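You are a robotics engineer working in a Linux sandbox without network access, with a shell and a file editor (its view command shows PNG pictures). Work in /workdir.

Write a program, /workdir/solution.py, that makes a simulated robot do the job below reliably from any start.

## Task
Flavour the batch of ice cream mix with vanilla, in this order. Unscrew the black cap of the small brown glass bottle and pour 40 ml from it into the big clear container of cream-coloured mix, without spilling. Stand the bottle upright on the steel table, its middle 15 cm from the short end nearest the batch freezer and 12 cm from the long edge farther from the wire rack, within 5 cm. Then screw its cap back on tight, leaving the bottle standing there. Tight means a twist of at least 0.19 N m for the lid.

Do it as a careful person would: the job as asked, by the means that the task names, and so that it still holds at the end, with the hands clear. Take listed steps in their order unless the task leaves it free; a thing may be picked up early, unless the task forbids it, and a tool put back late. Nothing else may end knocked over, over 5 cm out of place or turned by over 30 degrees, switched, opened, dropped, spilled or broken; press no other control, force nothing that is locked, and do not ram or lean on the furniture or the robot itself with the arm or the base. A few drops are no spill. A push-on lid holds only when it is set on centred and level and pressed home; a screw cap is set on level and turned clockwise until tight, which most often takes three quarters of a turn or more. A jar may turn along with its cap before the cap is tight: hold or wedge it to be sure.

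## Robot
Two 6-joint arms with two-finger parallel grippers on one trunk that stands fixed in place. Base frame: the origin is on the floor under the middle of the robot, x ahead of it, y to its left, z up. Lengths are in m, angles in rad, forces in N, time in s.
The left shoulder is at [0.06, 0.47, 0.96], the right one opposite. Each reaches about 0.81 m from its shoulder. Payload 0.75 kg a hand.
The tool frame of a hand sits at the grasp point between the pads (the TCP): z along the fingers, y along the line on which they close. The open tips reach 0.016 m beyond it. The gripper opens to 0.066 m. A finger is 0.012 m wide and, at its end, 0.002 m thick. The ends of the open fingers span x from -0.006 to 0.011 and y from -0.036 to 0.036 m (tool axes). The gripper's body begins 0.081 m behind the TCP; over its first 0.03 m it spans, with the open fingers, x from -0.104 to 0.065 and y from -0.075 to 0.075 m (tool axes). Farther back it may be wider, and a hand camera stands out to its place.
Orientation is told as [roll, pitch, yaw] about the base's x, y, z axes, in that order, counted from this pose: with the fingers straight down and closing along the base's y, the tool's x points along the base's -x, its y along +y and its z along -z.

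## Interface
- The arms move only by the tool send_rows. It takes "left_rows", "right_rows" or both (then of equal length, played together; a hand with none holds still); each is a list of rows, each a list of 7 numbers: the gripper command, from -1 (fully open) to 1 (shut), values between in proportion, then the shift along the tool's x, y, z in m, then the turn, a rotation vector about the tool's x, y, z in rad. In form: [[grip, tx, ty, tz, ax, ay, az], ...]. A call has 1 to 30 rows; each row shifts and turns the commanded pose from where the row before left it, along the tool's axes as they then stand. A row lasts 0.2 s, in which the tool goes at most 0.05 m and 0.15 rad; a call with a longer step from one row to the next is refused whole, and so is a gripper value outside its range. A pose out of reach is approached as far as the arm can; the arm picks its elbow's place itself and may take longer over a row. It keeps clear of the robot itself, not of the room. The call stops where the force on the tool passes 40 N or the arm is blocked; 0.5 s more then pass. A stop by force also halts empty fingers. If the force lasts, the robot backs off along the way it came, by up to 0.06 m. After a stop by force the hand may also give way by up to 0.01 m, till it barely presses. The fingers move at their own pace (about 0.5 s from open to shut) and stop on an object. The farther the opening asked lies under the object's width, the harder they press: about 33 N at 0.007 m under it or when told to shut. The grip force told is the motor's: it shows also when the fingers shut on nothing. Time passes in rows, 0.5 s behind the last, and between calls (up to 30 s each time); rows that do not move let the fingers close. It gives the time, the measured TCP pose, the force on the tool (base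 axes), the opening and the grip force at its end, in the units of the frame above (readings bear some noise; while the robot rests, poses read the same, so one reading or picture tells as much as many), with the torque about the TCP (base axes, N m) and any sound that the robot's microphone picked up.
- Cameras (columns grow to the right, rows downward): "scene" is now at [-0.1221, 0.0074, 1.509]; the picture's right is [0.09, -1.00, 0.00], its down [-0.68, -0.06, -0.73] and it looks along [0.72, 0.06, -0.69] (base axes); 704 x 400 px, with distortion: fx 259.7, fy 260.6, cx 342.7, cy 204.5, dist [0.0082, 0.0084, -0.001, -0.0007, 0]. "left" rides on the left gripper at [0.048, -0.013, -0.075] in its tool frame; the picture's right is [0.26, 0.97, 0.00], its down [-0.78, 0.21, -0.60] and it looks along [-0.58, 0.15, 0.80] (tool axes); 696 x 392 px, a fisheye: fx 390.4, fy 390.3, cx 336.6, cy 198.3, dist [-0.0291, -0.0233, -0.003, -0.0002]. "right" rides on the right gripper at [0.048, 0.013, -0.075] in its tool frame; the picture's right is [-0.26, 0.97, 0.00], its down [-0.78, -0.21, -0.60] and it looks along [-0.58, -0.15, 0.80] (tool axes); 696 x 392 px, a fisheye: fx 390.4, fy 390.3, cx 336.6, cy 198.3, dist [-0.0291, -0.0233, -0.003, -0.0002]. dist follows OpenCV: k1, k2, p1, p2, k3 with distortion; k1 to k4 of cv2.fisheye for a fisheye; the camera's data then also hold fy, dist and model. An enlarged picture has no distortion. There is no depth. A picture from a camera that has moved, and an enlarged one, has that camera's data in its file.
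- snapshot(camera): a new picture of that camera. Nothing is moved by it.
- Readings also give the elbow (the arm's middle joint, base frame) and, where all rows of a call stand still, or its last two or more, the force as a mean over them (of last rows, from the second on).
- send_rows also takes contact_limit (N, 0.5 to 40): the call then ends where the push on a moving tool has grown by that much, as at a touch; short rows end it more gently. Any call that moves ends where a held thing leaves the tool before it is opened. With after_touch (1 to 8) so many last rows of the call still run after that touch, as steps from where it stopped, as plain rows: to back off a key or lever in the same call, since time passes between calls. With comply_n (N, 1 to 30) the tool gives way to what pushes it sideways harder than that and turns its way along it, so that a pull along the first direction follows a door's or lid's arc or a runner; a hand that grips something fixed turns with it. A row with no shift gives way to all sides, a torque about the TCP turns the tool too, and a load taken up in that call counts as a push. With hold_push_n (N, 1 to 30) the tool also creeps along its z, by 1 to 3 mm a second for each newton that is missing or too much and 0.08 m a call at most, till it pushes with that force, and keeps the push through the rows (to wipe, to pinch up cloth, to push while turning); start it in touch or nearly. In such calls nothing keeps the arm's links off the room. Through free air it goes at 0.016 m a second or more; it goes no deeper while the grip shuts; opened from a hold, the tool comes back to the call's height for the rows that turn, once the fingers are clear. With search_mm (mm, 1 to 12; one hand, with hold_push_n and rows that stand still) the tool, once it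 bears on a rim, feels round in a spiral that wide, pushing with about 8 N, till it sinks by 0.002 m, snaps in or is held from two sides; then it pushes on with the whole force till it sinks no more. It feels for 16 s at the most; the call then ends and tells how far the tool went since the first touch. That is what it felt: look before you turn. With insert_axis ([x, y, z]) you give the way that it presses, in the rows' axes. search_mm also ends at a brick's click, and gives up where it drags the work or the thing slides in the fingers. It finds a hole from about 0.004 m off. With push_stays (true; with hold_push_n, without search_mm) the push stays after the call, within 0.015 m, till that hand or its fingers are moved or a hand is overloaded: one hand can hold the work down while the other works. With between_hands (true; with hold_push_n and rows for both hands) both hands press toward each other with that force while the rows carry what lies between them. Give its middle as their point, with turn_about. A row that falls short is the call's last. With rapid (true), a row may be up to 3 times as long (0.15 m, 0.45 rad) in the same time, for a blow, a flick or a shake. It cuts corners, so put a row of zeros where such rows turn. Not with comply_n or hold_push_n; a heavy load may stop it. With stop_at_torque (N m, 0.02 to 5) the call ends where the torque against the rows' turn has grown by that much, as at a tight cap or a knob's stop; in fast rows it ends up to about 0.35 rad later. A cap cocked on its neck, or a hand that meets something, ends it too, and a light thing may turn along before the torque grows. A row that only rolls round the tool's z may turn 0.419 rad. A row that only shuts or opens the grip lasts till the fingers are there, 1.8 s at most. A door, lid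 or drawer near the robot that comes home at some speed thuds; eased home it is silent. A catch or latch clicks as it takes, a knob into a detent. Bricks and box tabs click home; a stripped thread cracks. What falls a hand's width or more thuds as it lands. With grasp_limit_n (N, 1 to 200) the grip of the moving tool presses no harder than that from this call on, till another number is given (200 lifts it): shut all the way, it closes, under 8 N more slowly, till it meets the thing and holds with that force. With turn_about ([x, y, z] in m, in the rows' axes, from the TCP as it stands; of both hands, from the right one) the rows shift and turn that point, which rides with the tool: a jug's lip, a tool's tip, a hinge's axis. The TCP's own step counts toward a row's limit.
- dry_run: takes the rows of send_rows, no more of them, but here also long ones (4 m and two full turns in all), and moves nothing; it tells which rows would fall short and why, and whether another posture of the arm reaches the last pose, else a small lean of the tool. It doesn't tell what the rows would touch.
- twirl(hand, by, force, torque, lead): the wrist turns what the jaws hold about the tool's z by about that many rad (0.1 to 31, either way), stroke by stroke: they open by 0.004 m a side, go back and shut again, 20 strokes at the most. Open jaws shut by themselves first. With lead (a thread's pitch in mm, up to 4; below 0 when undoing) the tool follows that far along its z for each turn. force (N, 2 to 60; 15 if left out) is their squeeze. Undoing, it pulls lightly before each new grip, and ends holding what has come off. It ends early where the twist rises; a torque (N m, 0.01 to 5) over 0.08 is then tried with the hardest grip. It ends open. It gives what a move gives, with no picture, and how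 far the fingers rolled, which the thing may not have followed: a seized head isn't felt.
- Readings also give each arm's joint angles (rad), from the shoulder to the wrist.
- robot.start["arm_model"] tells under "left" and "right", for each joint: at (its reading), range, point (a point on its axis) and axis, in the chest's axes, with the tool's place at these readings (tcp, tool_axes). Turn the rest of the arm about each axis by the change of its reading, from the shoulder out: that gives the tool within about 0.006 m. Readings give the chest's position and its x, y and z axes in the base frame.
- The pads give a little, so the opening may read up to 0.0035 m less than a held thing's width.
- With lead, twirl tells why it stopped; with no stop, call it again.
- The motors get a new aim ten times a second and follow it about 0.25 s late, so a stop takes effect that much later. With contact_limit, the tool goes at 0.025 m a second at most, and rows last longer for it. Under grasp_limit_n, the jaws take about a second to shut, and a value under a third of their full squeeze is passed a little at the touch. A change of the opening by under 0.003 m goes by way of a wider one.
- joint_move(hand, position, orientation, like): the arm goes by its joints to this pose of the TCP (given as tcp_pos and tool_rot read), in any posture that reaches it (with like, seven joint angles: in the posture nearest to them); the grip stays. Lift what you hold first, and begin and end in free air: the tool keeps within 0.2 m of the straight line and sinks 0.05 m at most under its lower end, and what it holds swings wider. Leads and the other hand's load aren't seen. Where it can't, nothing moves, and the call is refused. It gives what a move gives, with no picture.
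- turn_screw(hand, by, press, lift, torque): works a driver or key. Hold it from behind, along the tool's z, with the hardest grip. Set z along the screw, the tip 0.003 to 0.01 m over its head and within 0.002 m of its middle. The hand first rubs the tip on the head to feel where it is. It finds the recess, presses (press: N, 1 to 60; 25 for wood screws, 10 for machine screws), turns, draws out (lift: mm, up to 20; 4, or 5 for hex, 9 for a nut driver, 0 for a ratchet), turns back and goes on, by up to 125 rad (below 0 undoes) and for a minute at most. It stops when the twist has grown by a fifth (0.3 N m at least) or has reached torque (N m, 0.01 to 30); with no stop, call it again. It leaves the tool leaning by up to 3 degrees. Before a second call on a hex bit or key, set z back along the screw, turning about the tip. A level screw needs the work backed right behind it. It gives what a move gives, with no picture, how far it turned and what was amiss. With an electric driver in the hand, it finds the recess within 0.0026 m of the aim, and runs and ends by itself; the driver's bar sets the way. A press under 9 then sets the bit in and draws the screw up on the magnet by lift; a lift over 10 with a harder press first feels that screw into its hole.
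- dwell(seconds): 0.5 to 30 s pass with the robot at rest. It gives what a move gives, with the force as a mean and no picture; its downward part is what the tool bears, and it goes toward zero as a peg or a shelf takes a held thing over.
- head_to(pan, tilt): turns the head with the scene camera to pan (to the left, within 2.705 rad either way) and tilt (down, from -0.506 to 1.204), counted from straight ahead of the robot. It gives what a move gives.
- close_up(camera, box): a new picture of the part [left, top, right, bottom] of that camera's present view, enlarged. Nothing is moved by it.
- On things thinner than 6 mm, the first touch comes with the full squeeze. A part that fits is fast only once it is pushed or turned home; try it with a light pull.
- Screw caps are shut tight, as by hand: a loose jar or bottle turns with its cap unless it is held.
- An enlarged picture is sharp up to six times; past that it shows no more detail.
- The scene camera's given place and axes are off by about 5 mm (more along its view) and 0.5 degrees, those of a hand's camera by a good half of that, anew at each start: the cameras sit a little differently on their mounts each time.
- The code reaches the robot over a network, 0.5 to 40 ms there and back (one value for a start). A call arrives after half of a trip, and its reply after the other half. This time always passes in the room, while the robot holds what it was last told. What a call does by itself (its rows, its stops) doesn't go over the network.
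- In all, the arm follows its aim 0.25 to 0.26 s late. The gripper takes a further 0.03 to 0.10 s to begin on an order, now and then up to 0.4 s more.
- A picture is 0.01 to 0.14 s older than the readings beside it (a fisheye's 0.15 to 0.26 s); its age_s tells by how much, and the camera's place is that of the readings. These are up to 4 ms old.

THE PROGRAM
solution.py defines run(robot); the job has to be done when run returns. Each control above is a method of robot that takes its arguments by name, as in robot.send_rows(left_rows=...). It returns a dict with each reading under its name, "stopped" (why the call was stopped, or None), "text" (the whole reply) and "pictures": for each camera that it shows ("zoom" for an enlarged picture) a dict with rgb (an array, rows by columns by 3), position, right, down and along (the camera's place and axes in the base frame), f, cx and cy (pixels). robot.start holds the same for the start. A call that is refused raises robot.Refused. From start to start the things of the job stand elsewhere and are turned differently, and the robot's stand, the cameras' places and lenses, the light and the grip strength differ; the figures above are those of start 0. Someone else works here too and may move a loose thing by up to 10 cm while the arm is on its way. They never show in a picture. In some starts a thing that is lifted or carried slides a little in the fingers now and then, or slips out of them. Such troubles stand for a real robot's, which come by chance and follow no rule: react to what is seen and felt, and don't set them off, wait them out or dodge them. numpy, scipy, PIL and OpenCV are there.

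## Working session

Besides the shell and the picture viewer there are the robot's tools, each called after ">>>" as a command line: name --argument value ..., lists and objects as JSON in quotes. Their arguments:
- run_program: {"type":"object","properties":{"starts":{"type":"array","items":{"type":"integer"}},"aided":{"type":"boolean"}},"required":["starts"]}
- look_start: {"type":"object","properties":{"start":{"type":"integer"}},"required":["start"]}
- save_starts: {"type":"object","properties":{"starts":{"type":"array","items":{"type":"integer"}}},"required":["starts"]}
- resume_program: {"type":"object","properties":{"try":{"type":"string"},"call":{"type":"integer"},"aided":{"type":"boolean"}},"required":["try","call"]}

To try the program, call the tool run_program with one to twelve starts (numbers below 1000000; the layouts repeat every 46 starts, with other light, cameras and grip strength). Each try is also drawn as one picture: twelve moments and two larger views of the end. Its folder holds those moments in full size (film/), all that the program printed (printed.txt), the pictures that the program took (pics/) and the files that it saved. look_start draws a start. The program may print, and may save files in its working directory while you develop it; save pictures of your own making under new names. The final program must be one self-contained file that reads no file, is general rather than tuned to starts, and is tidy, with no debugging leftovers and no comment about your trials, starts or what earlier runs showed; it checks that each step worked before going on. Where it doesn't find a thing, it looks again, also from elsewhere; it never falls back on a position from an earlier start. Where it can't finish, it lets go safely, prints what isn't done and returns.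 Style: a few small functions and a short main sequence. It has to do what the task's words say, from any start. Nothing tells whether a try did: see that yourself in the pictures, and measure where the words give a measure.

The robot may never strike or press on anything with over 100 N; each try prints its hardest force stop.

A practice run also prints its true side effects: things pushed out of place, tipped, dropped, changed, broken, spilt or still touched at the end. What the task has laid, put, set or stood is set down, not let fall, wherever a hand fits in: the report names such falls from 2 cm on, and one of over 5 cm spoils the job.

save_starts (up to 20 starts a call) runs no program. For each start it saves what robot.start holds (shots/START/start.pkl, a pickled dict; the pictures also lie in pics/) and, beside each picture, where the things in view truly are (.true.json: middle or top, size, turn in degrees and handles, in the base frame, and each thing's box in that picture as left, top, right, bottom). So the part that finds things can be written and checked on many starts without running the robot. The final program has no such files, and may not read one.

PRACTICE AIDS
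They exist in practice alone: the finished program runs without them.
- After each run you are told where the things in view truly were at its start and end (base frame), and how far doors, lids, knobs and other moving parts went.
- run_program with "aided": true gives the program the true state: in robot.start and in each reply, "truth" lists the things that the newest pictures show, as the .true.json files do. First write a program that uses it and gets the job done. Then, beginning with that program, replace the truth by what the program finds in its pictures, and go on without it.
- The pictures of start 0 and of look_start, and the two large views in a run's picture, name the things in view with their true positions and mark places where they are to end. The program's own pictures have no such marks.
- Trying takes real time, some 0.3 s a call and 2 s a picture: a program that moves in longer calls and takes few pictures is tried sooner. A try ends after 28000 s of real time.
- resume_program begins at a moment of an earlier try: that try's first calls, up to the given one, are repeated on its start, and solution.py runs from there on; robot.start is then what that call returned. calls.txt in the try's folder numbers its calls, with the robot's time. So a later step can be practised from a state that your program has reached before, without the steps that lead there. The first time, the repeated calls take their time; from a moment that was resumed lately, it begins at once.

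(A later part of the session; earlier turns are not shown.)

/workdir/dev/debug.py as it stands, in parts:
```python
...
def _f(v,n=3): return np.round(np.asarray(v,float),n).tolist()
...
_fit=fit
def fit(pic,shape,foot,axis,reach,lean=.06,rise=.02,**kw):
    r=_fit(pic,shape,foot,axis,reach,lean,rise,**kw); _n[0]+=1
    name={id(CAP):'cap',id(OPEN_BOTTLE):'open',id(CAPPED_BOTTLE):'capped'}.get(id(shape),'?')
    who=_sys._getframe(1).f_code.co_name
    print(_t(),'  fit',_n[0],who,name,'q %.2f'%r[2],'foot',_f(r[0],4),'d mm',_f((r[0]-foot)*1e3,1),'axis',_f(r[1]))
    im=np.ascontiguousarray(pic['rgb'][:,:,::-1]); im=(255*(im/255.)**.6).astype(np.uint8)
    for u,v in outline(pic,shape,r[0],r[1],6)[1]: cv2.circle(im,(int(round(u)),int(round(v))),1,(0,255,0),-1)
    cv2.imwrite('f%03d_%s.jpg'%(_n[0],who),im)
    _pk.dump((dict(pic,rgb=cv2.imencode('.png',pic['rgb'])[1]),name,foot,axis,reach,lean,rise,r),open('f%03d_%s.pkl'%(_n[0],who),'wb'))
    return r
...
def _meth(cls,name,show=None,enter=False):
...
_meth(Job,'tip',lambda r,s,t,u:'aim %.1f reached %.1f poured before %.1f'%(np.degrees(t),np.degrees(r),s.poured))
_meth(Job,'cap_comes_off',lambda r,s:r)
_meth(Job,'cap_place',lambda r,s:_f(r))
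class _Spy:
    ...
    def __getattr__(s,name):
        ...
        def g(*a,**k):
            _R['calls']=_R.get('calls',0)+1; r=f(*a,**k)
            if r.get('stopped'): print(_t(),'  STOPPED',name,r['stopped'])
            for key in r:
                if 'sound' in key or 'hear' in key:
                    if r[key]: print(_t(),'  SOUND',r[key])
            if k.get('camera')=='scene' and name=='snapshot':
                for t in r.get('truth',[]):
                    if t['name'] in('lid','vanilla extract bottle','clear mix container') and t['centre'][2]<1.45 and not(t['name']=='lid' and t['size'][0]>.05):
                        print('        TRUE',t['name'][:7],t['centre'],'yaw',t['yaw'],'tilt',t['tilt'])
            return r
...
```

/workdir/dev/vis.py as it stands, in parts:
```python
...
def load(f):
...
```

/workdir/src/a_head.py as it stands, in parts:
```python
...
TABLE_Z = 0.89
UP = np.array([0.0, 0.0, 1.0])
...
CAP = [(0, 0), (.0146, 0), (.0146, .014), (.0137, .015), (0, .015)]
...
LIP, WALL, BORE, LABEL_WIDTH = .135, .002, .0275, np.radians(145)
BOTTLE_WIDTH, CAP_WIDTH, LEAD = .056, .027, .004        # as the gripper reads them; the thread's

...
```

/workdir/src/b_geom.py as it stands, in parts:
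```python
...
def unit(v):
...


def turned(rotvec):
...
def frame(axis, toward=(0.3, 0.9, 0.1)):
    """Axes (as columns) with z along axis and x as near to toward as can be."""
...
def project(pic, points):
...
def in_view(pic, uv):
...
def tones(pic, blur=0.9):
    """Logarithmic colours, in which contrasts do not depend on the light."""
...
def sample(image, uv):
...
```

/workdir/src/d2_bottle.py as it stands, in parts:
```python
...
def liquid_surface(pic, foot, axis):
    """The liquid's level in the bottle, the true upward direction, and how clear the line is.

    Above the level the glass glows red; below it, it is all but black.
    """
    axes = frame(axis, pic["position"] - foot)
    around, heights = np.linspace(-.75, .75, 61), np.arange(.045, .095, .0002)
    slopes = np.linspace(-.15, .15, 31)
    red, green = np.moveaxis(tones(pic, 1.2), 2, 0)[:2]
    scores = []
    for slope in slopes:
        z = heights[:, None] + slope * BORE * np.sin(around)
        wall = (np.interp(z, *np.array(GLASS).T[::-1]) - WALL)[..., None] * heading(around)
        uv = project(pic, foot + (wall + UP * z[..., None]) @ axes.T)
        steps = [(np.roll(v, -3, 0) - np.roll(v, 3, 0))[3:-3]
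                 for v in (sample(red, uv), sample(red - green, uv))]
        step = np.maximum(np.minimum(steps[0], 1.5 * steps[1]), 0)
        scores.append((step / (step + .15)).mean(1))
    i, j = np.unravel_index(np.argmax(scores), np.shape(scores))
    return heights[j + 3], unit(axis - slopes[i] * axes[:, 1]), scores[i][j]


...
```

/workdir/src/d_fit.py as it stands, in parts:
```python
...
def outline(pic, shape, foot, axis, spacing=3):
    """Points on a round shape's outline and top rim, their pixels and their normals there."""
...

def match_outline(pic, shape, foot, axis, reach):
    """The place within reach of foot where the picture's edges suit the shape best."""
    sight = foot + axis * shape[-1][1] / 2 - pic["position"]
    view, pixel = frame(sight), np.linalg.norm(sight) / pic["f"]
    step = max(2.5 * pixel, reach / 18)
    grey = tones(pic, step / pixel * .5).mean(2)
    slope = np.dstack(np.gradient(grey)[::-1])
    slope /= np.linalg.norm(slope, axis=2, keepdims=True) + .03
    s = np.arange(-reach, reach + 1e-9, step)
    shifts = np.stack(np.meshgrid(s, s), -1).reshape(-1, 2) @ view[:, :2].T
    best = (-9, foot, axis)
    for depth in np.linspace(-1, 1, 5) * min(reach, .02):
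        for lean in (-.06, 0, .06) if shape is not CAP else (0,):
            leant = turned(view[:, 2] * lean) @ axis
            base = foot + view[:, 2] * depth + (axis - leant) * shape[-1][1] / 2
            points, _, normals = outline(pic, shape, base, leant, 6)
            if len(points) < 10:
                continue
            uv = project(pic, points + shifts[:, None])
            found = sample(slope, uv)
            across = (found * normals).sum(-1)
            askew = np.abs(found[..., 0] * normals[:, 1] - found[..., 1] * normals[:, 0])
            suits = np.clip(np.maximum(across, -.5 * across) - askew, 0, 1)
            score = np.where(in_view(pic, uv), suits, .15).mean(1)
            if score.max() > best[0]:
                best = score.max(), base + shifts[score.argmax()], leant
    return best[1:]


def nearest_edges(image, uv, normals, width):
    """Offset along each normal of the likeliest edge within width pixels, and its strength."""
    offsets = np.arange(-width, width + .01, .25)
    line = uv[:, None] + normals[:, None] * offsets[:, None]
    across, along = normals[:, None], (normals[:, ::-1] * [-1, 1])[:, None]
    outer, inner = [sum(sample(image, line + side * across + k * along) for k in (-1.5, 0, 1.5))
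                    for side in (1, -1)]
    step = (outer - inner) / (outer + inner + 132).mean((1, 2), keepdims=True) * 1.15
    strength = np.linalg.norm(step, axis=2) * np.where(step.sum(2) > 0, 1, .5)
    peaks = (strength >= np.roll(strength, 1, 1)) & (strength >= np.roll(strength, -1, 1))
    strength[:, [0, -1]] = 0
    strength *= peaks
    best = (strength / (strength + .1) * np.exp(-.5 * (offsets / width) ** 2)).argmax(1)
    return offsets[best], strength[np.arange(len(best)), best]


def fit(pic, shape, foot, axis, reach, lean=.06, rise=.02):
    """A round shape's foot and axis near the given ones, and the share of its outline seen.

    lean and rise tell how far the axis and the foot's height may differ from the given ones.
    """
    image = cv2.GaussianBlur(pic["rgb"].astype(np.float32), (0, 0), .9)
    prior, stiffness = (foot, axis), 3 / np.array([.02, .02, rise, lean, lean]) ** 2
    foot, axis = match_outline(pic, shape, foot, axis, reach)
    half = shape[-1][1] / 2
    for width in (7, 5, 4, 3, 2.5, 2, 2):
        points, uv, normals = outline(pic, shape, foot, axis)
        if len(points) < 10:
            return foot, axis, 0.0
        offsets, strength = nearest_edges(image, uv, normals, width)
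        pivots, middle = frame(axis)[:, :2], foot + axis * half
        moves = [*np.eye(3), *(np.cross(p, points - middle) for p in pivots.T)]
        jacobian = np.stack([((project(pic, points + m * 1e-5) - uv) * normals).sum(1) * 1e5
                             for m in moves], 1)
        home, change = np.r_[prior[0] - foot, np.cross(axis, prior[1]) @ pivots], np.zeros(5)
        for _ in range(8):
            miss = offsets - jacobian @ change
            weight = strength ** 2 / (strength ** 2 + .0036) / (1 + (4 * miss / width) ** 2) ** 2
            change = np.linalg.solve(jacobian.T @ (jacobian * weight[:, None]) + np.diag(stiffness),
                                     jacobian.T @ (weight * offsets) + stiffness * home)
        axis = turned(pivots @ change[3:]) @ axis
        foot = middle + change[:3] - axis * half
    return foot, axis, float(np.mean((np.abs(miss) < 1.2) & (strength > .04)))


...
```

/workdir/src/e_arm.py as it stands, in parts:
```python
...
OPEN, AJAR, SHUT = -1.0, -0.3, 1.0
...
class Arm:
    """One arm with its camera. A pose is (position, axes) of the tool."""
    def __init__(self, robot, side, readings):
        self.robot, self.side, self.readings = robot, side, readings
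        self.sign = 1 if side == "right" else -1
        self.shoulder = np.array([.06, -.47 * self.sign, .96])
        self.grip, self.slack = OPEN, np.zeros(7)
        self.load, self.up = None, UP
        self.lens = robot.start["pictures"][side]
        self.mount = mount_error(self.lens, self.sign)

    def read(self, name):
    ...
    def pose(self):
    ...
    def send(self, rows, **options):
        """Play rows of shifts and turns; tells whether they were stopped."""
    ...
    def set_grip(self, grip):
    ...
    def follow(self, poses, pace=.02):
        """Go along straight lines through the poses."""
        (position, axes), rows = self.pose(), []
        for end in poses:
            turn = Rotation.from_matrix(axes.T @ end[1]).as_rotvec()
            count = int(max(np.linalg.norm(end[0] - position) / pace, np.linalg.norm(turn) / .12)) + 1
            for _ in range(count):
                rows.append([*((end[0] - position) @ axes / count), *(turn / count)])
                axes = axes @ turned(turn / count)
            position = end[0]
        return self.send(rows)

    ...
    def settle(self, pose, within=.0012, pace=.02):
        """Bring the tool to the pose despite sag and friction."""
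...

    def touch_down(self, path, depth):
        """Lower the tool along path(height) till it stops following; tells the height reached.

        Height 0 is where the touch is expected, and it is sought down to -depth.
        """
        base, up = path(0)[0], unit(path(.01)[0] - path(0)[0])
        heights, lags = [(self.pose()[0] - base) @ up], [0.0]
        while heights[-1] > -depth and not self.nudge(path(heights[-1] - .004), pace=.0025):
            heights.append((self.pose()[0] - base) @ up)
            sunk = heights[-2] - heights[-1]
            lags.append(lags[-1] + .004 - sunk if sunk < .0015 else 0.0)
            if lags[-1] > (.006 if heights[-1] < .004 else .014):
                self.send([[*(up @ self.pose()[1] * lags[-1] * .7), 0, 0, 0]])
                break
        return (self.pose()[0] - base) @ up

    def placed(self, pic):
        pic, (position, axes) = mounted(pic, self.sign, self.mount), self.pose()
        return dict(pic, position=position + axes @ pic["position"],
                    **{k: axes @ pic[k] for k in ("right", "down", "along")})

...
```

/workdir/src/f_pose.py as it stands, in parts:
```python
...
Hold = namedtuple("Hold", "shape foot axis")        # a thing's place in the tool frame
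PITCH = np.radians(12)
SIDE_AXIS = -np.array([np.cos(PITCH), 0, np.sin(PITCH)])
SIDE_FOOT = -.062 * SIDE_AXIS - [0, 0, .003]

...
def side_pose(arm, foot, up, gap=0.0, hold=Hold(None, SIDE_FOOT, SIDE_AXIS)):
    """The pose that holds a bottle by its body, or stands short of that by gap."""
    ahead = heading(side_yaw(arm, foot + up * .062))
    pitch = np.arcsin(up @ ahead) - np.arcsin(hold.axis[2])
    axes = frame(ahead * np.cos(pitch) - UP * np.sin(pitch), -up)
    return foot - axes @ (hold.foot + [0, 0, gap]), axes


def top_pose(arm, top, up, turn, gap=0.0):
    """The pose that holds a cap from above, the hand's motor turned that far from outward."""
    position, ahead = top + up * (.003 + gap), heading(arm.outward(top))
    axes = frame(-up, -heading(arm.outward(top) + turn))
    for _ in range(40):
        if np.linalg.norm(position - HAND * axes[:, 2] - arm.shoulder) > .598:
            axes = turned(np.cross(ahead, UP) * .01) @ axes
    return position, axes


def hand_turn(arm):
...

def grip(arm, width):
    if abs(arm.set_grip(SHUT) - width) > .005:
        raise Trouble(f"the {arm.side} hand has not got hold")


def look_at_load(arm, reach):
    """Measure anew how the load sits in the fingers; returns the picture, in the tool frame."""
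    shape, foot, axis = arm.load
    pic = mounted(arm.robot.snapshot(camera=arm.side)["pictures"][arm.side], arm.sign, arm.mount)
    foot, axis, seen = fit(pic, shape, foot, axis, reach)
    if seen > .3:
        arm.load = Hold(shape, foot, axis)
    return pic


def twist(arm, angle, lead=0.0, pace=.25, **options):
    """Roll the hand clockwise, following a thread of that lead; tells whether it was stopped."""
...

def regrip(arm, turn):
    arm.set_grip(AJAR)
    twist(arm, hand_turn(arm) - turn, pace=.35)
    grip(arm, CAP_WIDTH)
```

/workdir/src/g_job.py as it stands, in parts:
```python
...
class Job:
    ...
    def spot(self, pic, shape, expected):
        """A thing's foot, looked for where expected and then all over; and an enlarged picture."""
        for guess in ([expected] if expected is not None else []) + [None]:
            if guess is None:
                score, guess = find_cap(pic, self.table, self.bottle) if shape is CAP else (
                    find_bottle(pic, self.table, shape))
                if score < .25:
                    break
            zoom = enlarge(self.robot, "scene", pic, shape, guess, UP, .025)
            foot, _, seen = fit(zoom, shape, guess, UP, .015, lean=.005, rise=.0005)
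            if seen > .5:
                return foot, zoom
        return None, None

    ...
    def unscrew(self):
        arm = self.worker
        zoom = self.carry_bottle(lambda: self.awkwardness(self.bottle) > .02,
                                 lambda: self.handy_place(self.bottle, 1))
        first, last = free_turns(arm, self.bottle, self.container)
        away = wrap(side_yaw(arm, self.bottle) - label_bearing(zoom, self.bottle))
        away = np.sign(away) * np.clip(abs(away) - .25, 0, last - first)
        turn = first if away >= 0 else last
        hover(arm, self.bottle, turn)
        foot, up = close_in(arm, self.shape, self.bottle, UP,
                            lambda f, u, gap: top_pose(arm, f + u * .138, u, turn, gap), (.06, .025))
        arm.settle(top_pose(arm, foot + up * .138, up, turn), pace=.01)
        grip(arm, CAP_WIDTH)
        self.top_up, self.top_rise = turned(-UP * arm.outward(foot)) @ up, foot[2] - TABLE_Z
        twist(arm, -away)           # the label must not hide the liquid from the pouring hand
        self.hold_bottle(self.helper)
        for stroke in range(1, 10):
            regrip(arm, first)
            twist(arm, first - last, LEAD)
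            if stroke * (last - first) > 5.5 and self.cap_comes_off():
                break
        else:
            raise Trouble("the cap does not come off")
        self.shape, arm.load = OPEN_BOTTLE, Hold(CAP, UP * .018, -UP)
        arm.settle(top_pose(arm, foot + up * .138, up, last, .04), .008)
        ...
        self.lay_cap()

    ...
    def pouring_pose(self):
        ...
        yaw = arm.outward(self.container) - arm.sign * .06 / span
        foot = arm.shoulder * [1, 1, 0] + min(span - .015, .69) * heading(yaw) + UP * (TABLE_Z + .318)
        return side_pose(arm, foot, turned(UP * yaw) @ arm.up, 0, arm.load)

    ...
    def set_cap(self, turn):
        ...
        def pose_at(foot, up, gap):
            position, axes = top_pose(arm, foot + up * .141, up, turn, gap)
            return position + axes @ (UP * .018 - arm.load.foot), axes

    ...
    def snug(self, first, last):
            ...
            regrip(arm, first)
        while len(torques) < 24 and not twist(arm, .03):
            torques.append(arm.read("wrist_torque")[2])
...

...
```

View /workdir/pics/m.png

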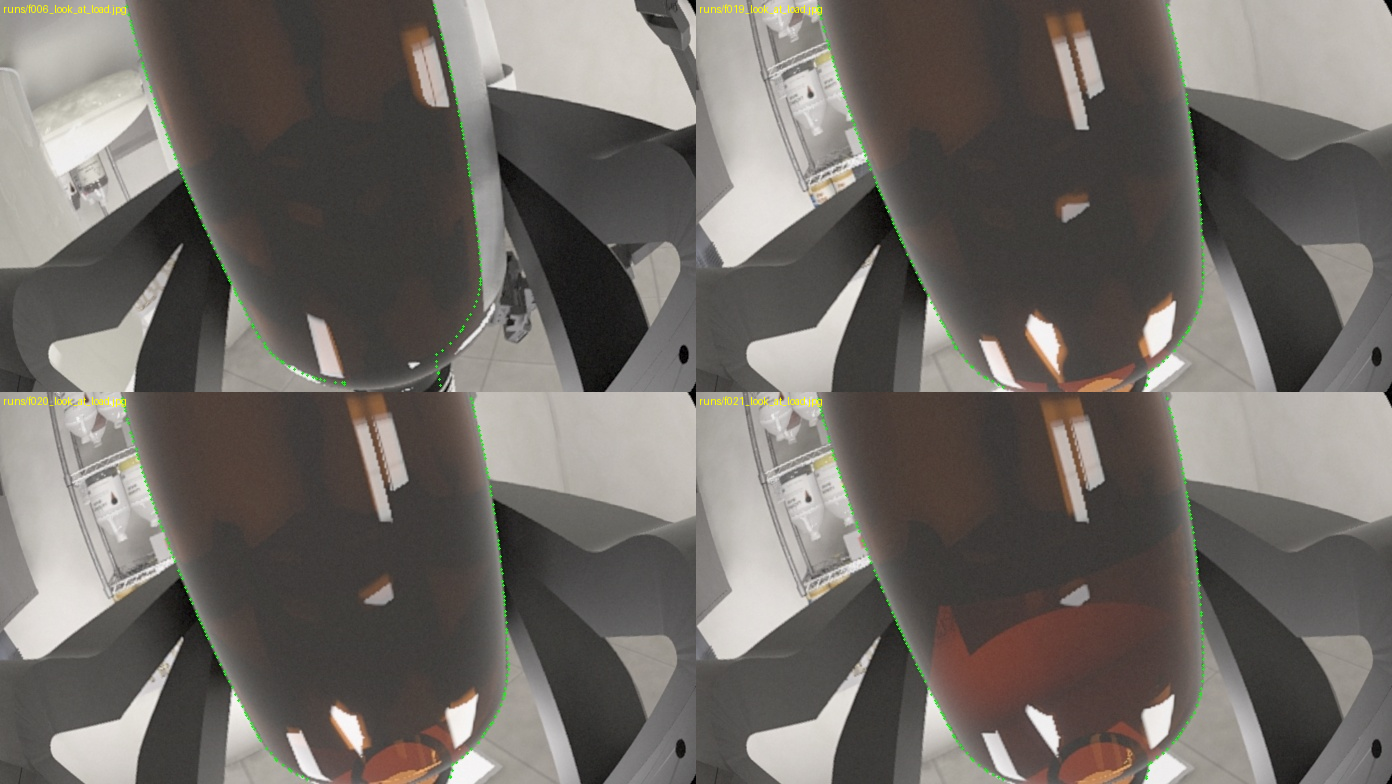

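```bash
cd /workdir && python3 - <<'EOF'
def sub(path,*pairs):
    s=open(path).read()
    for a,b in zip(pairs[::2],pairs[1::2]):
        assert s.count(a)>=1,(path,a)
        s=s.replace(a,b)
    open(path,'w').write(s)
open('dev/sub.py','w').write('''def sub(path,*pairs):
    path='/workdir/'+path; s=open(path).read()
    for a,b in zip(pairs[::2],pairs[1::2]):
        assert s.count(a)>=1,(path,a)
        s=s.replace(a,b)
    open(path,'w').write(s)
def between(path,a,b,new):
    path='/workdir/'+path; s=open(path).read(); i=s.index(a); j=s.index(b,i+1) if b else len(s)
    open(path,'w').write(s[:i]+new+s[j:])
''')
import sys; sys.path.insert(0,'dev')
from sub import *
between('src/d_fit.py','def match_outline','def nearest_edges','''def match_outline(pic, shape, foot, axis, reach, lean):
    """The place within reach of foot where the picture's edges suit the shape best."""
    sight = foot + axis * shape[-1][1] / 2 - pic["position"]
    view, pixel = frame(sight), np.linalg.norm(sight) / pic["f"]
    step = max(2.5 * pixel, reach.max() / 18)
    grey = tones(pic, step / pixel * .5).mean(2)
    slope = np.dstack(np.gradient(grey)[::-1])
    slope /= np.linalg.norm(slope, axis=2, keepdims=True) + .03
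    s = step * np.arange(-(reach.max() // step), reach.max() // step + 1)
    shifts = np.stack(np.meshgrid(s, s), -1).reshape(-1, 2) @ view[:, :2].T
    play = 1 / np.linalg.norm(view[:, 2] / reach)
    shifts -= np.outer(shifts @ (view[:, 2] / reach ** 2) * play ** 2, view[:, 2])
    shifts = shifts[(np.abs(shifts) <= reach).all(1)]
    best = (-9, foot, axis)
    for depth in np.linspace(-1, 1, 5) * min(play, .02):
        for angle in (-lean, 0, lean) if lean > .02 else (0,):
            leant = turned(view[:, 2] * angle) @ axis
            base = foot + view[:, 2] * depth + (axis - leant) * shape[-1][1] / 2
            points, _, normals = outline(pic, shape, base, leant, 6)
            if len(points) < 10:
                continue
            uv = project(pic, points + shifts[:, None])
            found = sample(slope, uv)
            across = (found * normals).sum(-1)
            askew = np.abs(found[..., 0] * normals[:, 1] - found[..., 1] * normals[:, 0])
            suits = np.clip(np.maximum(across, -.5 * across) - askew, 0, 1)
            score = np.where(in_view(pic, uv), suits, .15).mean(1)
            if score.max() > best[0]:
                best = score.max(), base + shifts[score.argmax()], leant
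    return best[1:]


''')
sub('src/d_fit.py','''def fit(pic, shape, foot, axis, reach, lean=.06, rise=.02):''','''def fit(pic, shape, foot, axis, reach, lean=.06):''',
'''    lean and rise tell how far the axis and the foot's height may differ from the given ones.
''','''    reach tells how far the shape may lie off, for all or for each of x, y and z; lean is the
    same for its axis.
''',
'''    prior, stiffness = (foot, axis), 3 / np.array([.02, .02, rise, lean, lean]) ** 2
    foot, axis = match_outline(pic, shape, foot, axis, reach)
    half = shape[-1][1] / 2
''','''    half, reach = shape[-1][1] / 2, np.ones(3) * reach
    prior, stiffness = (foot + axis * half, axis), 3 / np.r_[reach, lean, lean] ** 2
    foot, axis = match_outline(pic, shape, foot, axis, reach, lean)
''','prior[0] - foot,','prior[0] - middle,')
between('src/e_arm.py','    def touch_down','    def placed','''    def touch_down(self, path, depth):
        """Lower the tool along path(height) till it stops following; tells the height reached.

        Height 0 is where the touch is expected, and it is sought down to -depth.
        """
        base, up = path(0)[0], unit(path(.01)[0] - path(0)[0])
        heights, lags = [(self.pose()[0] - base) @ up], []
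        while heights[-1] > -depth and not self.nudge(path(heights[-1] - .004), pace=.0025):
            heights.append((self.pose()[0] - base) @ up)
            lags.append(heights[-1] - self.ordered @ up)
            push = lags[-1] - min(lags)
            if heights[-2] - heights[-1] < .0015 and push > (.005 if heights[-1] < .004 else .013):
                self.send([[*(up @ self.pose()[1] * (push + .002)), 0, 0, 0]])
                break
        return heights[-1]

''')
sub('src/e_arm.py','''            position = end[0]
''','''            self.ordered, position = self.ordered + end[0] - position, end[0]
''','''        self.grip, self.slack = OPEN, np.zeros(7)
''','''        self.grip, self.slack, self.ordered = OPEN, np.zeros(7), np.zeros(3)
''')
sub('src/f_pose.py','SIDE_FOOT = -.062 * SIDE_AXIS - [0, 0, .003]','SIDE_FOOT = -GRIP_HEIGHT * SIDE_AXIS - [0, 0, .003]',
'PITCH = np.radians(12)','PITCH, GRIP_HEIGHT = np.radians(12), .072\nCAP_HOLD = Hold(CAP, UP * .019, -UP)',
'foot + up * .062','foot + up * GRIP_HEIGHT','up * (.003 + gap)','up * (.004 + gap)',
'''def grip(arm, width):
    if abs(arm.set_grip(SHUT) - width) > .005:''','''def grip(arm, width):
    if abs(arm.set_grip(SHUT) - width) > .003:''',
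'fit(pic, shape, foot, axis, reach)\n    if seen > .3','fit(pic, shape, foot, axis, (reach, .0006, reach), .02)\n    if seen > .3',
'''def regrip(arm, turn):
    arm.set_grip(AJAR)
    twist(arm, hand_turn(arm) - turn, pace=.35)
''','''def regrip(arm, turn):
    position = arm.pose()[0]
    arm.set_grip(AJAR)
    twist(arm, hand_turn(arm) - turn, pace=.35)
    arm.settle((position, arm.pose()[1]), .002, .005)
''')
sub('src/a_head.py','.056, .027, .004','.055, .0274, .004')
sub('src/g_job.py','fit(zoom, shape, guess, UP, .015, lean=.005, rise=.0005)','fit(zoom, shape, guess, UP, (.02, .02, .0005), .005)',
'Hold(CAP, UP * .018, -UP)','CAP_HOLD','(UP * .018 - arm.load.foot)','(CAP_HOLD.foot - arm.load.foot)',
'UP * (TABLE_Z + .318)','UP * (TABLE_Z + .313)',
'''        while len(torques) < 24 and not twist(arm, .03):''','''        while len(torques) < 20 and not twist(arm, .03):''')
sub('src/d2_bottle.py','slopes = np.linspace(-.15, .15, 31)','slopes = np.linspace(-.06, .06, 25)')
sub('dev/debug.py','lean=.06,rise=.02,**kw','lean=.06,**kw','reach,lean,rise,**kw','reach,lean,**kw','reach,lean,rise,r)','reach,lean,r)',
"_meth(Job,'cap_comes_off'","""_nudge=Arm.nudge
def nudge(s,*a,**k):
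    r=_nudge(s,*a,**k)
    if _sys._getframe(1).f_code.co_name=='touch_down': print('      down',_f(s.pose()[0],4),'lag %.4f'%(s.pose()[0]-s.ordered)[2],'F',s.read('contact_force'))
    return r
Arm.nudge=nudge
_meth(Job,'cap_comes_off'""",
"and not(t['name']=='lid' and t['size'][0]>.05)","and not(t['name']=='lid' and t['centre'][2]==1.183)")
EOF
python3 dev/build.py debug && python3 -c "import solution"
```

```text
['a_head.py', 'b_geom.py', 'c_scene.py', 'd_fit.py', 'd2_bottle.py', 'e_arm.py', 'f_pose.py', 'g_job.py'] 1123 lines
```

>>> run_program --starts '[0,1,4,5]' --aided true

```text
start 0: the program ran to its end; ended at 377 s after 296 calls; force stops 0; side effects: none; picture: runs/025_start0/film.png
truly, at the start (base frame, m): vanilla extract bottle middle [0.321, 0.051, 0.957], turned -145.0 degrees; clear mix container middle [0.545, -0.095, 1.032], turned 95.0 degrees; big white pail middle [0.45, 0.421, 1.007], turned -20.0 degrees; tall white ice cream tub middle [0.45, 0.421, 1.027], turned -90.0 degrees; white tasting spoon middle [0.471, 0.661, 0.951], turned -50.0 degrees; soap pump middle [0.479, 0.2, 1.066], slid to -0.0 (shut 0.0, open 0.013); white tasting spoon middle [0.48, 0.678, 0.946], turned -58.0 degrees; caramel-stained tasting spoon middle [0.491, 0.686, 0.943], turned -66.0 degrees; tub of tasting spoons middle [0.49, 0.688, 0.946], turned -90.0 degrees; lilac hand soap middle [0.475, 0.203, 0.965], turned 2.0 degrees; lid middle [0.321, 0.051, 1.021], turned -145.0 degrees; lid middle [0.745, 0.528, 1.183], turned -80.0 degrees
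truly, at the end (base frame, m): vanilla extract bottle middle [0.325, -0.087, 0.957], turned 152.0 degrees; clear mix container middle [0.545, -0.095, 1.032], turned 95.0 degrees; soap pump middle [0.479, 0.2, 1.066], slid to -0.0 (shut 0.0, open 0.013); big white pail middle [0.45, 0.421, 1.007], turned -20.0 degrees; tall white ice cream tub middle [0.45, 0.421, 1.027], turned -90.0 degrees; lid middle [0.745, 0.528, 1.183], turned -80.0 degrees; lilac hand soap middle [0.475, 0.203, 0.965], turned 2.0 degrees; lid middle [0.325, -0.087, 1.021], turned 163.0 degrees
truly, parts that move: soap pump slides from 0 (shut) to 13 (open) mm: -0 at the start, -0 to -0 on the way, -0 at the end
0829, 1.0318] lag 1.2793 F [11.9 17.7  9.8]
[328.5 #267]   touch_down r -0.0010 at [0.3255, -0.084, 1.0374] (6)
[334.1 #268]   twist 2.90 -> turn -0.10 z 1.0389 T 0.02 w 0.0269 
[335.0 #269]   set_grip r -0.3 w 0.0428 F 0 (1)
[337.4 #270]   twist -2.90 -> turn 2.79 z 1.0368 T -0.02 w 0.0428 
[339.6 #273]   settle r [0.326, -0.084, 1.039] err [-0.1, 0.0, -0.6] [0.1, 0.1, 0.1] q [0.97, 0.39, 0.0, 1.1, 0.0, 1.65, -2.79] (3)
[340.8 #274]   set_grip r 1.0 w 0.0276 F 32 (1)
[346.3 #275]   twist 2.89 -> turn -0.09 z 1.0365 T 0.08 w 0.0276 
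[347.5 #276]   set_grip r -0.3 w 0.0426 F 0 (1)
[349.8 #277]   twist -2.90 -> turn 2.79 z 1.0352 T 0.01 w 0.0426 
[349.8 #277]   settle r [0.327, -0.083, 1.036] err [-0.9, -0.2, -1.3] [0.0, 0.0, 0.0] q [0.97, 0.4, 0.0, 1.1, 0.0, 1.64, -2.79] (0)
[351.0 #278]   set_grip r 1.0 w 0.0274 F 33 (1)
[351.0 #279]   STOPPED send_rows stopped in row 16 (right hand): the torque grew by the amount asked; the commanded pose is now the measured one
[355.0 #279]   twist 2.90 -> turn 1.04 z 1.0344 T -0.22 w 0.0274 True
[355.0 #279] SNUG  
[355.7 #280]   twist 0.03 -> turn 1.04 z 1.0344 T 0.06 w 0.0274 
[356.5 #281]   twist 0.03 -> turn 1.03 z 1.0344 T 0.41 w 0.0273 
[357.2 #282]   twist 0.03 -> turn 1.00 z 1.0345 T 0.41 w 0.0273 
[358.1 #283]   twist 0.03 -> turn 0.98 z 1.0345 T 0.43 w 0.0273 
[358.8 #284]   twist 0.03 -> turn 0.95 z 1.0344 T 0.40 w 0.0274 
[359.6 #285]   twist 0.03 -> turn 0.91 z 1.0345 T 0.45 w 0.0274 
[360.3 #286]   twist 0.03 -> turn 0.89 z 1.0345 T 0.58 w 0.0274 
[361.1 #287]   twist 0.03 -> turn 0.87 z 1.0343 T 0.69 w 0.0273 
[361.1 #287] LET_GO
[362.2 #288]   set_grip r -1.0 w 0.0659 F 0 (1)
[363.4 #289]   settle r [0.326, -0.083, 1.094] err [-0.3, -0.6, -0.8] [0.4, 0.5, -0.2] q [0.96, 0.44, 0.0, 0.84, 0.01, 1.86, -0.82] (1)
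[364.7 #290]   swing r [0.23, -0.223, 1.204] err [5.1, 6.7, -8.7] [-1.1, 0.6, -0.3] q [0.97, -0.05, 0.0, 1.17, -0.0, 2.05, -0.82] (1)
[367.0 #291]   swing r [0.264, -0.173, 1.34] err [4.6, 6.0, -9.6] [-1.7, 0.8, -0.1] q [0.97, -0.52, 0.0, 1.65, -0.01, 0.69, 0.0] (1)
[368.5 #292]   swing r [0.404, -0.364, 1.34] err [5.2, 3.1, -8.2] [-0.4, 1.4, 0.3] q [0.3, -0.52, 0.0, 1.65, 0.01, 0.68, -0.01] (1)
[369.7 #293]   set_grip l -1.0 w 0.0659 F 0 (1)
[374.9 #295]   swing l [0.218, 0.147, 1.34] err [3.6, -7.5, -13.8] [1.7, 0.8, 0.0] q [1.12, -0.52, 0.0, 1.67, 0.0, 0.67, 0.0] (1)
[376.6 #296]   swing l [0.404, 0.364, 1.34] err [6.6, -3.7, -10.3] [0.5, 1.5, -0.2] q [0.3, -0.52, 0.0, 1.66, -0.0, 0.68, 0.0] (1)

start 1: the program crashed; ended at 135 s after 101 calls; force stops 0; side effects: vanilla extract is still touched; picture: runs/025_start1/film.png
truly, at the start (base frame, m): vanilla extract bottle middle [0.32, -0.126, 0.957], turned -124.0 degrees; clear mix container middle [0.563, -0.253, 1.032], turned -171.0 degrees; big white pail middle [0.45, 0.321, 1.007], turned -20.0 degrees; tall white ice cream tub middle [0.45, 0.321, 1.027], turned -90.0 degrees; white tasting spoon middle [0.471, 0.561, 0.951], turned -50.0 degrees; white tasting spoon middle [0.48, 0.578, 0.946], turned -58.0 degrees; caramel-stained tasting spoon middle [0.491, 0.586, 0.943], turned -66.0 degrees; tub of tasting spoons middle [0.49, 0.588, 0.946], turned -90.0 degrees; white tasting spoon middle [0.504, 0.589, 0.946], turned -74.0 degrees; white tasting spoon middle [0.524, 0.585, 0.952], turned -81.0 degrees; lid middle [0.32, -0.126, 1.021], turned -124.0 degrees; soap pump middle [0.479, 0.1, 1.066], slid to -0.0 (shut 0.0, open 0.013); lid middle [0.745, 0.428, 1.183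], turned -80.0 degrees
truly, at the end (base frame, m): vanilla extract bottle middle [0.322, -0.126, 0.983], turned 163.0 degrees; clear mix container middle [0.563, -0.253, 1.032], turned -171.0 degrees; lid middle [0.441, -0.084, 0.897], turned -87.0 degrees; lilac hand soap middle [0.475, 0.103, 0.965], turned 2.0 degrees; soap pump middle [0.479, 0.1, 1.066], slid to -0.0 (shut 0.0, open 0.013); big white pail middle [0.45, 0.321, 1.007], turned -20.0 degrees; tall white ice cream tub middle [0.45, 0.321, 1.027], turned -90.0 degrees; lid middle [0.745, 0.428, 1.183], turned -80.0 degrees
truly, parts that move: soap pump slides from 0 (shut) to 13 (open) mm: -0 at the start, -0 to -0 on the way, -0 at the end
]
[124.5 #88]   settle r [0.297, -0.173, 0.967] err [-1.6, -0.7, -2.8] [-0.5, 0.4, 0.1] q [0.73, -0.12, 0.0, 2.67, -0.49, -0.75, 0.29] (1)
[124.5 #89]   fit 11 close_in open q 0.96 foot [0.3219, -0.1228, 0.8834] d mm [0.6, 4.3, 3.3] axis [0.035, 0.036, 0.999]
[125.9 #90]   settle r [0.314, -0.139, 0.961] err [1.1, -0.4, -1.2] [-0.3, -0.0, -0.1] q [0.79, 0.0, 0.0, 2.54, -0.38, -0.74, 0.23] (1)
[125.9 #91]   fit 12 close_in open q 0.83 foot [0.3231, -0.1234, 0.8848] d mm [1.2, -0.6, 1.3] axis [0.022, 0.023, 0.999]
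[131.2 #97]   settle r [0.326, -0.119, 0.956] err [0.3, -1.0, 0.2] [0.1, 0.3, -0.3] q [0.82, 0.08, 0.0, 2.48, -0.34, -0.77, 0.2] (6)
[132.9 #98]   set_grip r 1.0 w 0.0537 F 33 (1)
[135.2 #100]   settle r [0.326, -0.12, 0.981] err [-0.6, 0.5, -0.3] [-0.1, 0.2, 0.4] q [0.81, -0.01, 0.0, 2.45, -0.4, -0.66, 0.28] (2)
Traceback (most recent call last):
  File "solution.py", line 1123, in run
    def run(robot): _run(_Spy(robot))
                    ~~~~^^^^^^^^^^^^^
  File "solution.py", line 1051, in run
    step()
    ~~~~^^
  File "solution.py", line 1086, in g
    c=_R.get('calls',0); r=f(s,*a,**k)
                           ~^^^^^^^^^^
  File "solution.py", line 943, in pour
    fold(arm, arm.outward(self.container), arm.load)
    ~~~~^^^^^^^^^^^^^^^^^^^^^^^^^^^^^^^^^^^^^^^^^^^^
  File "solution.py", line 655, in fold
    arm.swing(pose)
    ~~~~~~~~~^^^^^^
  File "solution.py", line 1086, in g
    c=_R.get('calls',0); r=f(s,*a,**k)
                           ~^^^^^^^^^^
  File "solution.py", line 567, in swing
    self.readings.update(self.robot.joint_move(
                         ~~~~~~~~~~~~~~~~~~~~~^
  File "solution.py", line 1111, in g
    _R['calls']=_R.get('calls',0)+1; r=f(*a,**k)
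                                       ~^^^^^^^^
Refused: it found no way there; nothing moved

start 4: the program crashed; ended at 44 s after 38 calls; force stops 1, the hardest at 40 N; side effects: vanilla extract is still touched; picture: runs/025_start4/film.png
truly, at the start (base frame, m): vanilla extract bottle middle [0.3, 0.229, 0.957], turned -139.0 degrees; clear mix container middle [0.572, 0.122, 1.032], turned 146.0 degrees; soap pump middle [0.479, 0.35, 1.066], slid to -0.0 (shut 0.0, open 0.013); big white pail middle [0.45, 0.571, 1.007], turned -20.0 degrees; tall white ice cream tub middle [0.45, 0.571, 1.027], turned -90.0 degrees; lid middle [0.3, 0.229, 1.021], turned -139.0 degrees; lilac hand soap middle [0.475, 0.353, 0.965], turned 2.0 degrees; white spatula middle [0.716, 0.471, 1.011], turned -70.0 degrees; short white ice cream tub middle [0.7, 0.465, 0.998], turned -90.0 degrees
truly, at the end (base frame, m): vanilla extract bottle middle [0.299, 0.23, 0.966], turned -139.0 degrees; clear mix container middle [0.572, 0.122, 1.032], turned 146.0 degrees; lid middle [0.299, 0.23, 1.03], turned -139.0 degrees; lilac hand soap middle [0.475, 0.353, 0.965], turned 2.0 degrees; soap pump middle [0.479, 0.35, 1.066], slid to -0.0 (shut 0.0, open 0.013); tall white ice cream tub middle [0.45, 0.571, 1.027], turned -90.0 degrees; big white pail middle [0.45, 0.571, 1.007], turned -20.0 degrees
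truly, parts that move: soap pump slides from 0 (shut) to 13 (open) mm: -0 at the start, -0 to -0 on the way, -0 at the end
 0.0] [-0.2, 0.2, 0.0] q [1.23, 0.63, 0.0, 1.45, -0.01, -0.3, 0.05] (1)
[ 30.8 #24]   fit 4 close_in capped q 0.75 foot [0.3047, 0.2343, 0.8912] d mm [1.0, 6.7, -1.1] axis [0.059, -0.005, 0.998]
[ 32.4 #25]   settle r [0.302, 0.214, 0.968] err [-0.3, -0.1, -1.0] [-0.2, 0.0, 0.3] q [1.23, 0.79, 0.0, 1.18, -0.03, -0.17, 0.08] (1)
[ 32.4 #26]   fit 5 close_in capped q 0.82 foot [0.302, 0.2326, 0.8922] d mm [-2.7, -1.7, 1.1] axis [0.052, -0.011, 0.999]
[ 39.4 #34]   settle r [0.307, 0.235, 0.963] err [-0.2, 0.6, 0.7] [0.1, -0.3, -0.0] q [1.24, 0.88, 0.0, 1.03, 0.02, -0.12, 0.03] (8)
[ 40.5 #35]   set_grip r 1.0 w 0.0541 F 32 (1)
[ 43.3 #38]   STOPPED send_rows stopped in row 2 (right hand): the force on the tool passed its limit at 40 N (the readings are from after the stop); the commanded pose is now the measured one
Traceback (most recent call last):
  File "solution.py", line 1123, in run
    def run(robot): _run(_Spy(robot))
                    ~~~~^^^^^^^^^^^^^
  File "solution.py", line 1051, in run
    step()
    ~~~~^^
  File "solution.py", line 1086, in g
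    c=_R.get('calls',0); r=f(s,*a,**k)
                           ~^^^^^^^^^^
  File "solution.py", line 880, in unscrew
    zoom = self.carry_bottle(lambda: self.awkwardness(self.bottle) > .02,
  File "solution.py", line 857, in carry_bottle
    self.lift_bottle(arm)
    ~~~~~~~~~~~~~~~~^^^^^
  File "solution.py", line 1086, in g
    c=_R.get('calls',0); r=f(s,*a,**k)
                           ~^^^^^^^^^^
  File "solution.py", line 826, in lift_bottle
    arm.shift(UP * .025, .008, .008)
    ~~~~~~~~~^^^^^^^^^^^^^^^^^^^^^^^
  File "solution.py", line 576, in shift
    self.settle((position + offset, axes), within, pace)
    ~~~~~~~~~~~^^^^^^^^^^^^^^^^^^^^^^^^^^^^^^^^^^^^^^^^^
  File "solution.py", line 1086, in g
    c=_R.get('calls',0); r=f(s,*a,**k)
                           ~^^^^^^^^^^
  File "solution.py", line 559, in settle
    raise Trouble(f"the {self.side} arm was stopped: {self.readings['stopped']}")
<run_path>.Trouble: the right arm was stopped: stopped in row 2 (right hand): the force on the tool passed its limit at 40 N (the readings are from after the stop); the commanded pose is now the measured one

start 5: the program crashed; ended at 125 s after 99 calls; force stops 0; side effects: vanilla extract is still touched; picture: runs/025_start5/film.png
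truly, at the start (base frame, m): vanilla extract bottle middle [0.491, 0.037, 0.957], turned -3.0 degrees; clear mix container middle [0.633, -0.23, 1.032], turned 127.0 degrees
truly, at the end (base frame, m): vanilla extract bottle middle [0.381, -0.085, 0.961], turned 131.0 degrees; clear mix container middle [0.633, -0.23, 1.032], turned 127.0 degrees; lid middle [0.394, -0.098, 1.024], turned 69.0 degrees; lilac hand soap middle [0.727, 0.055, 0.965], turned -43.0 degrees; soap pump middle [0.728, 0.05, 1.066], slid to -0.0 (shut 0.0, open 0.013)
truly, parts that move: soap pump slides from 0 (shut) to 13 (open) mm: -0 at the start, -0 to -0 on the way, -0 at the end
 [0.3768, -0.0923, 0.8901] d mm [-1.8, 4.6, 1.0] axis [-0.008, -0.008, 1.0]
[ 88.1 #71]   settle l [0.378, -0.095, 0.961] err [-0.2, -0.7, -0.0] [-0.0, -0.2, 0.0] q [1.06, 0.57, 0.0, 1.63, 0.01, -0.42, -0.02] (1)
[ 89.2 #72]   set_grip l 1.0 w 0.0532 F 33 (1)
[ 90.1 #73]   set_grip r -0.3 w 0.0432 F 0 (1)
[ 92.0 #74]   twist 2.33 -> turn -2.69 z 1.0312 T 0.05 w 0.0432 
[ 92.0 #74]   settle r [0.381, -0.079, 1.031] err [0.0, -0.3, -0.1] [0.0, 0.0, 0.0] q [0.9, 0.58, 0.0, 0.82, -0.03, 1.76, 2.69] (0)
[ 93.2 #75]   set_grip r 1.0 w 0.0270 F 33 (1)
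[ 98.4 #76]   twist -5.50 -> turn 2.79 z 1.0406 T -0.03 w 0.0270 
[ 99.3 #77]   set_grip r -0.3 w 0.0429 F 0 (1)
[103.0 #78]   twist 5.50 -> turn -2.69 z 1.0435 T 0.00 w 0.0429 
[103.7 #79]   settle r [0.38, -0.079, 1.041] err [0.1, 0.2, -1.4] [-0.2, 0.1, -0.5] q [0.9, 0.57, 0.0, 0.8, -0.03, 1.78, 2.7] (1)
[104.9 #80]   set_grip r 1.0 w 0.0273 F 33 (1)
[104.9 #81]   STOPPED send_rows stopped in row 9 (right hand): the held thing left the tool; the commanded pose is now the measured one
[107.1 #81]   twist -5.50 -> turn -1.01 z 1.0407 T 0.01 w 0.0000 True
[109.7 #83]   set_grip r -0.3 w 0.0427 F 0 (1)
[114.0 #89]   settle r [0.372, -0.076, 1.041] err [-0.3, -0.6, 0.6] [0.1, 0.1, 0.1] q [0.91, 0.56, 0.0, 0.8, -0.02, 1.79, 1.01] (6)
[114.0 #89]   cap_comes_off False (8)
[114.9 #90]   set_grip r -0.3 w 0.0424 F 0 (1)
[116.5 #91]   twist 1.69 -> turn -2.68 z 1.0446 T 0.14 w 0.0427 
[123.6 #98]   settle r [0.371, -0.076, 1.041] err [0.8, -1.0, -1.2] [-0.4, 0.1, -0.3] q [0.9, 0.55, 0.0, 0.83, -0.01, 1.76, 2.65] (7)
[124.8 #99]   set_grip r 1.0 w 0.0000 F 16 (1)
Traceback (most recent call last):
  File "solution.py", line 1123, in run
    def run(robot): _run(_Spy(robot))
                    ~~~~^^^^^^^^^^^^^
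  File "solution.py", line 1051, in run
    step()
    ~~~~^^
  File "solution.py", line 1086, in g
    c=_R.get('calls',0); r=f(s,*a,**k)
                           ~^^^^^^^^^^
  File "solution.py", line 895, in unscrew
    regrip(arm, first)
    ~~~~~~^^^^^^^^^^^^
  File "solution.py", line 715, in regrip
    grip(arm, CAP_WIDTH)
    ~~~~^^^^^^^^^^^^^^^^
  File "solution.py", line 691, in grip
    raise Trouble(f"the {arm.side} hand has not got hold")
<run_path>.Trouble: the right hand has not got hold
```

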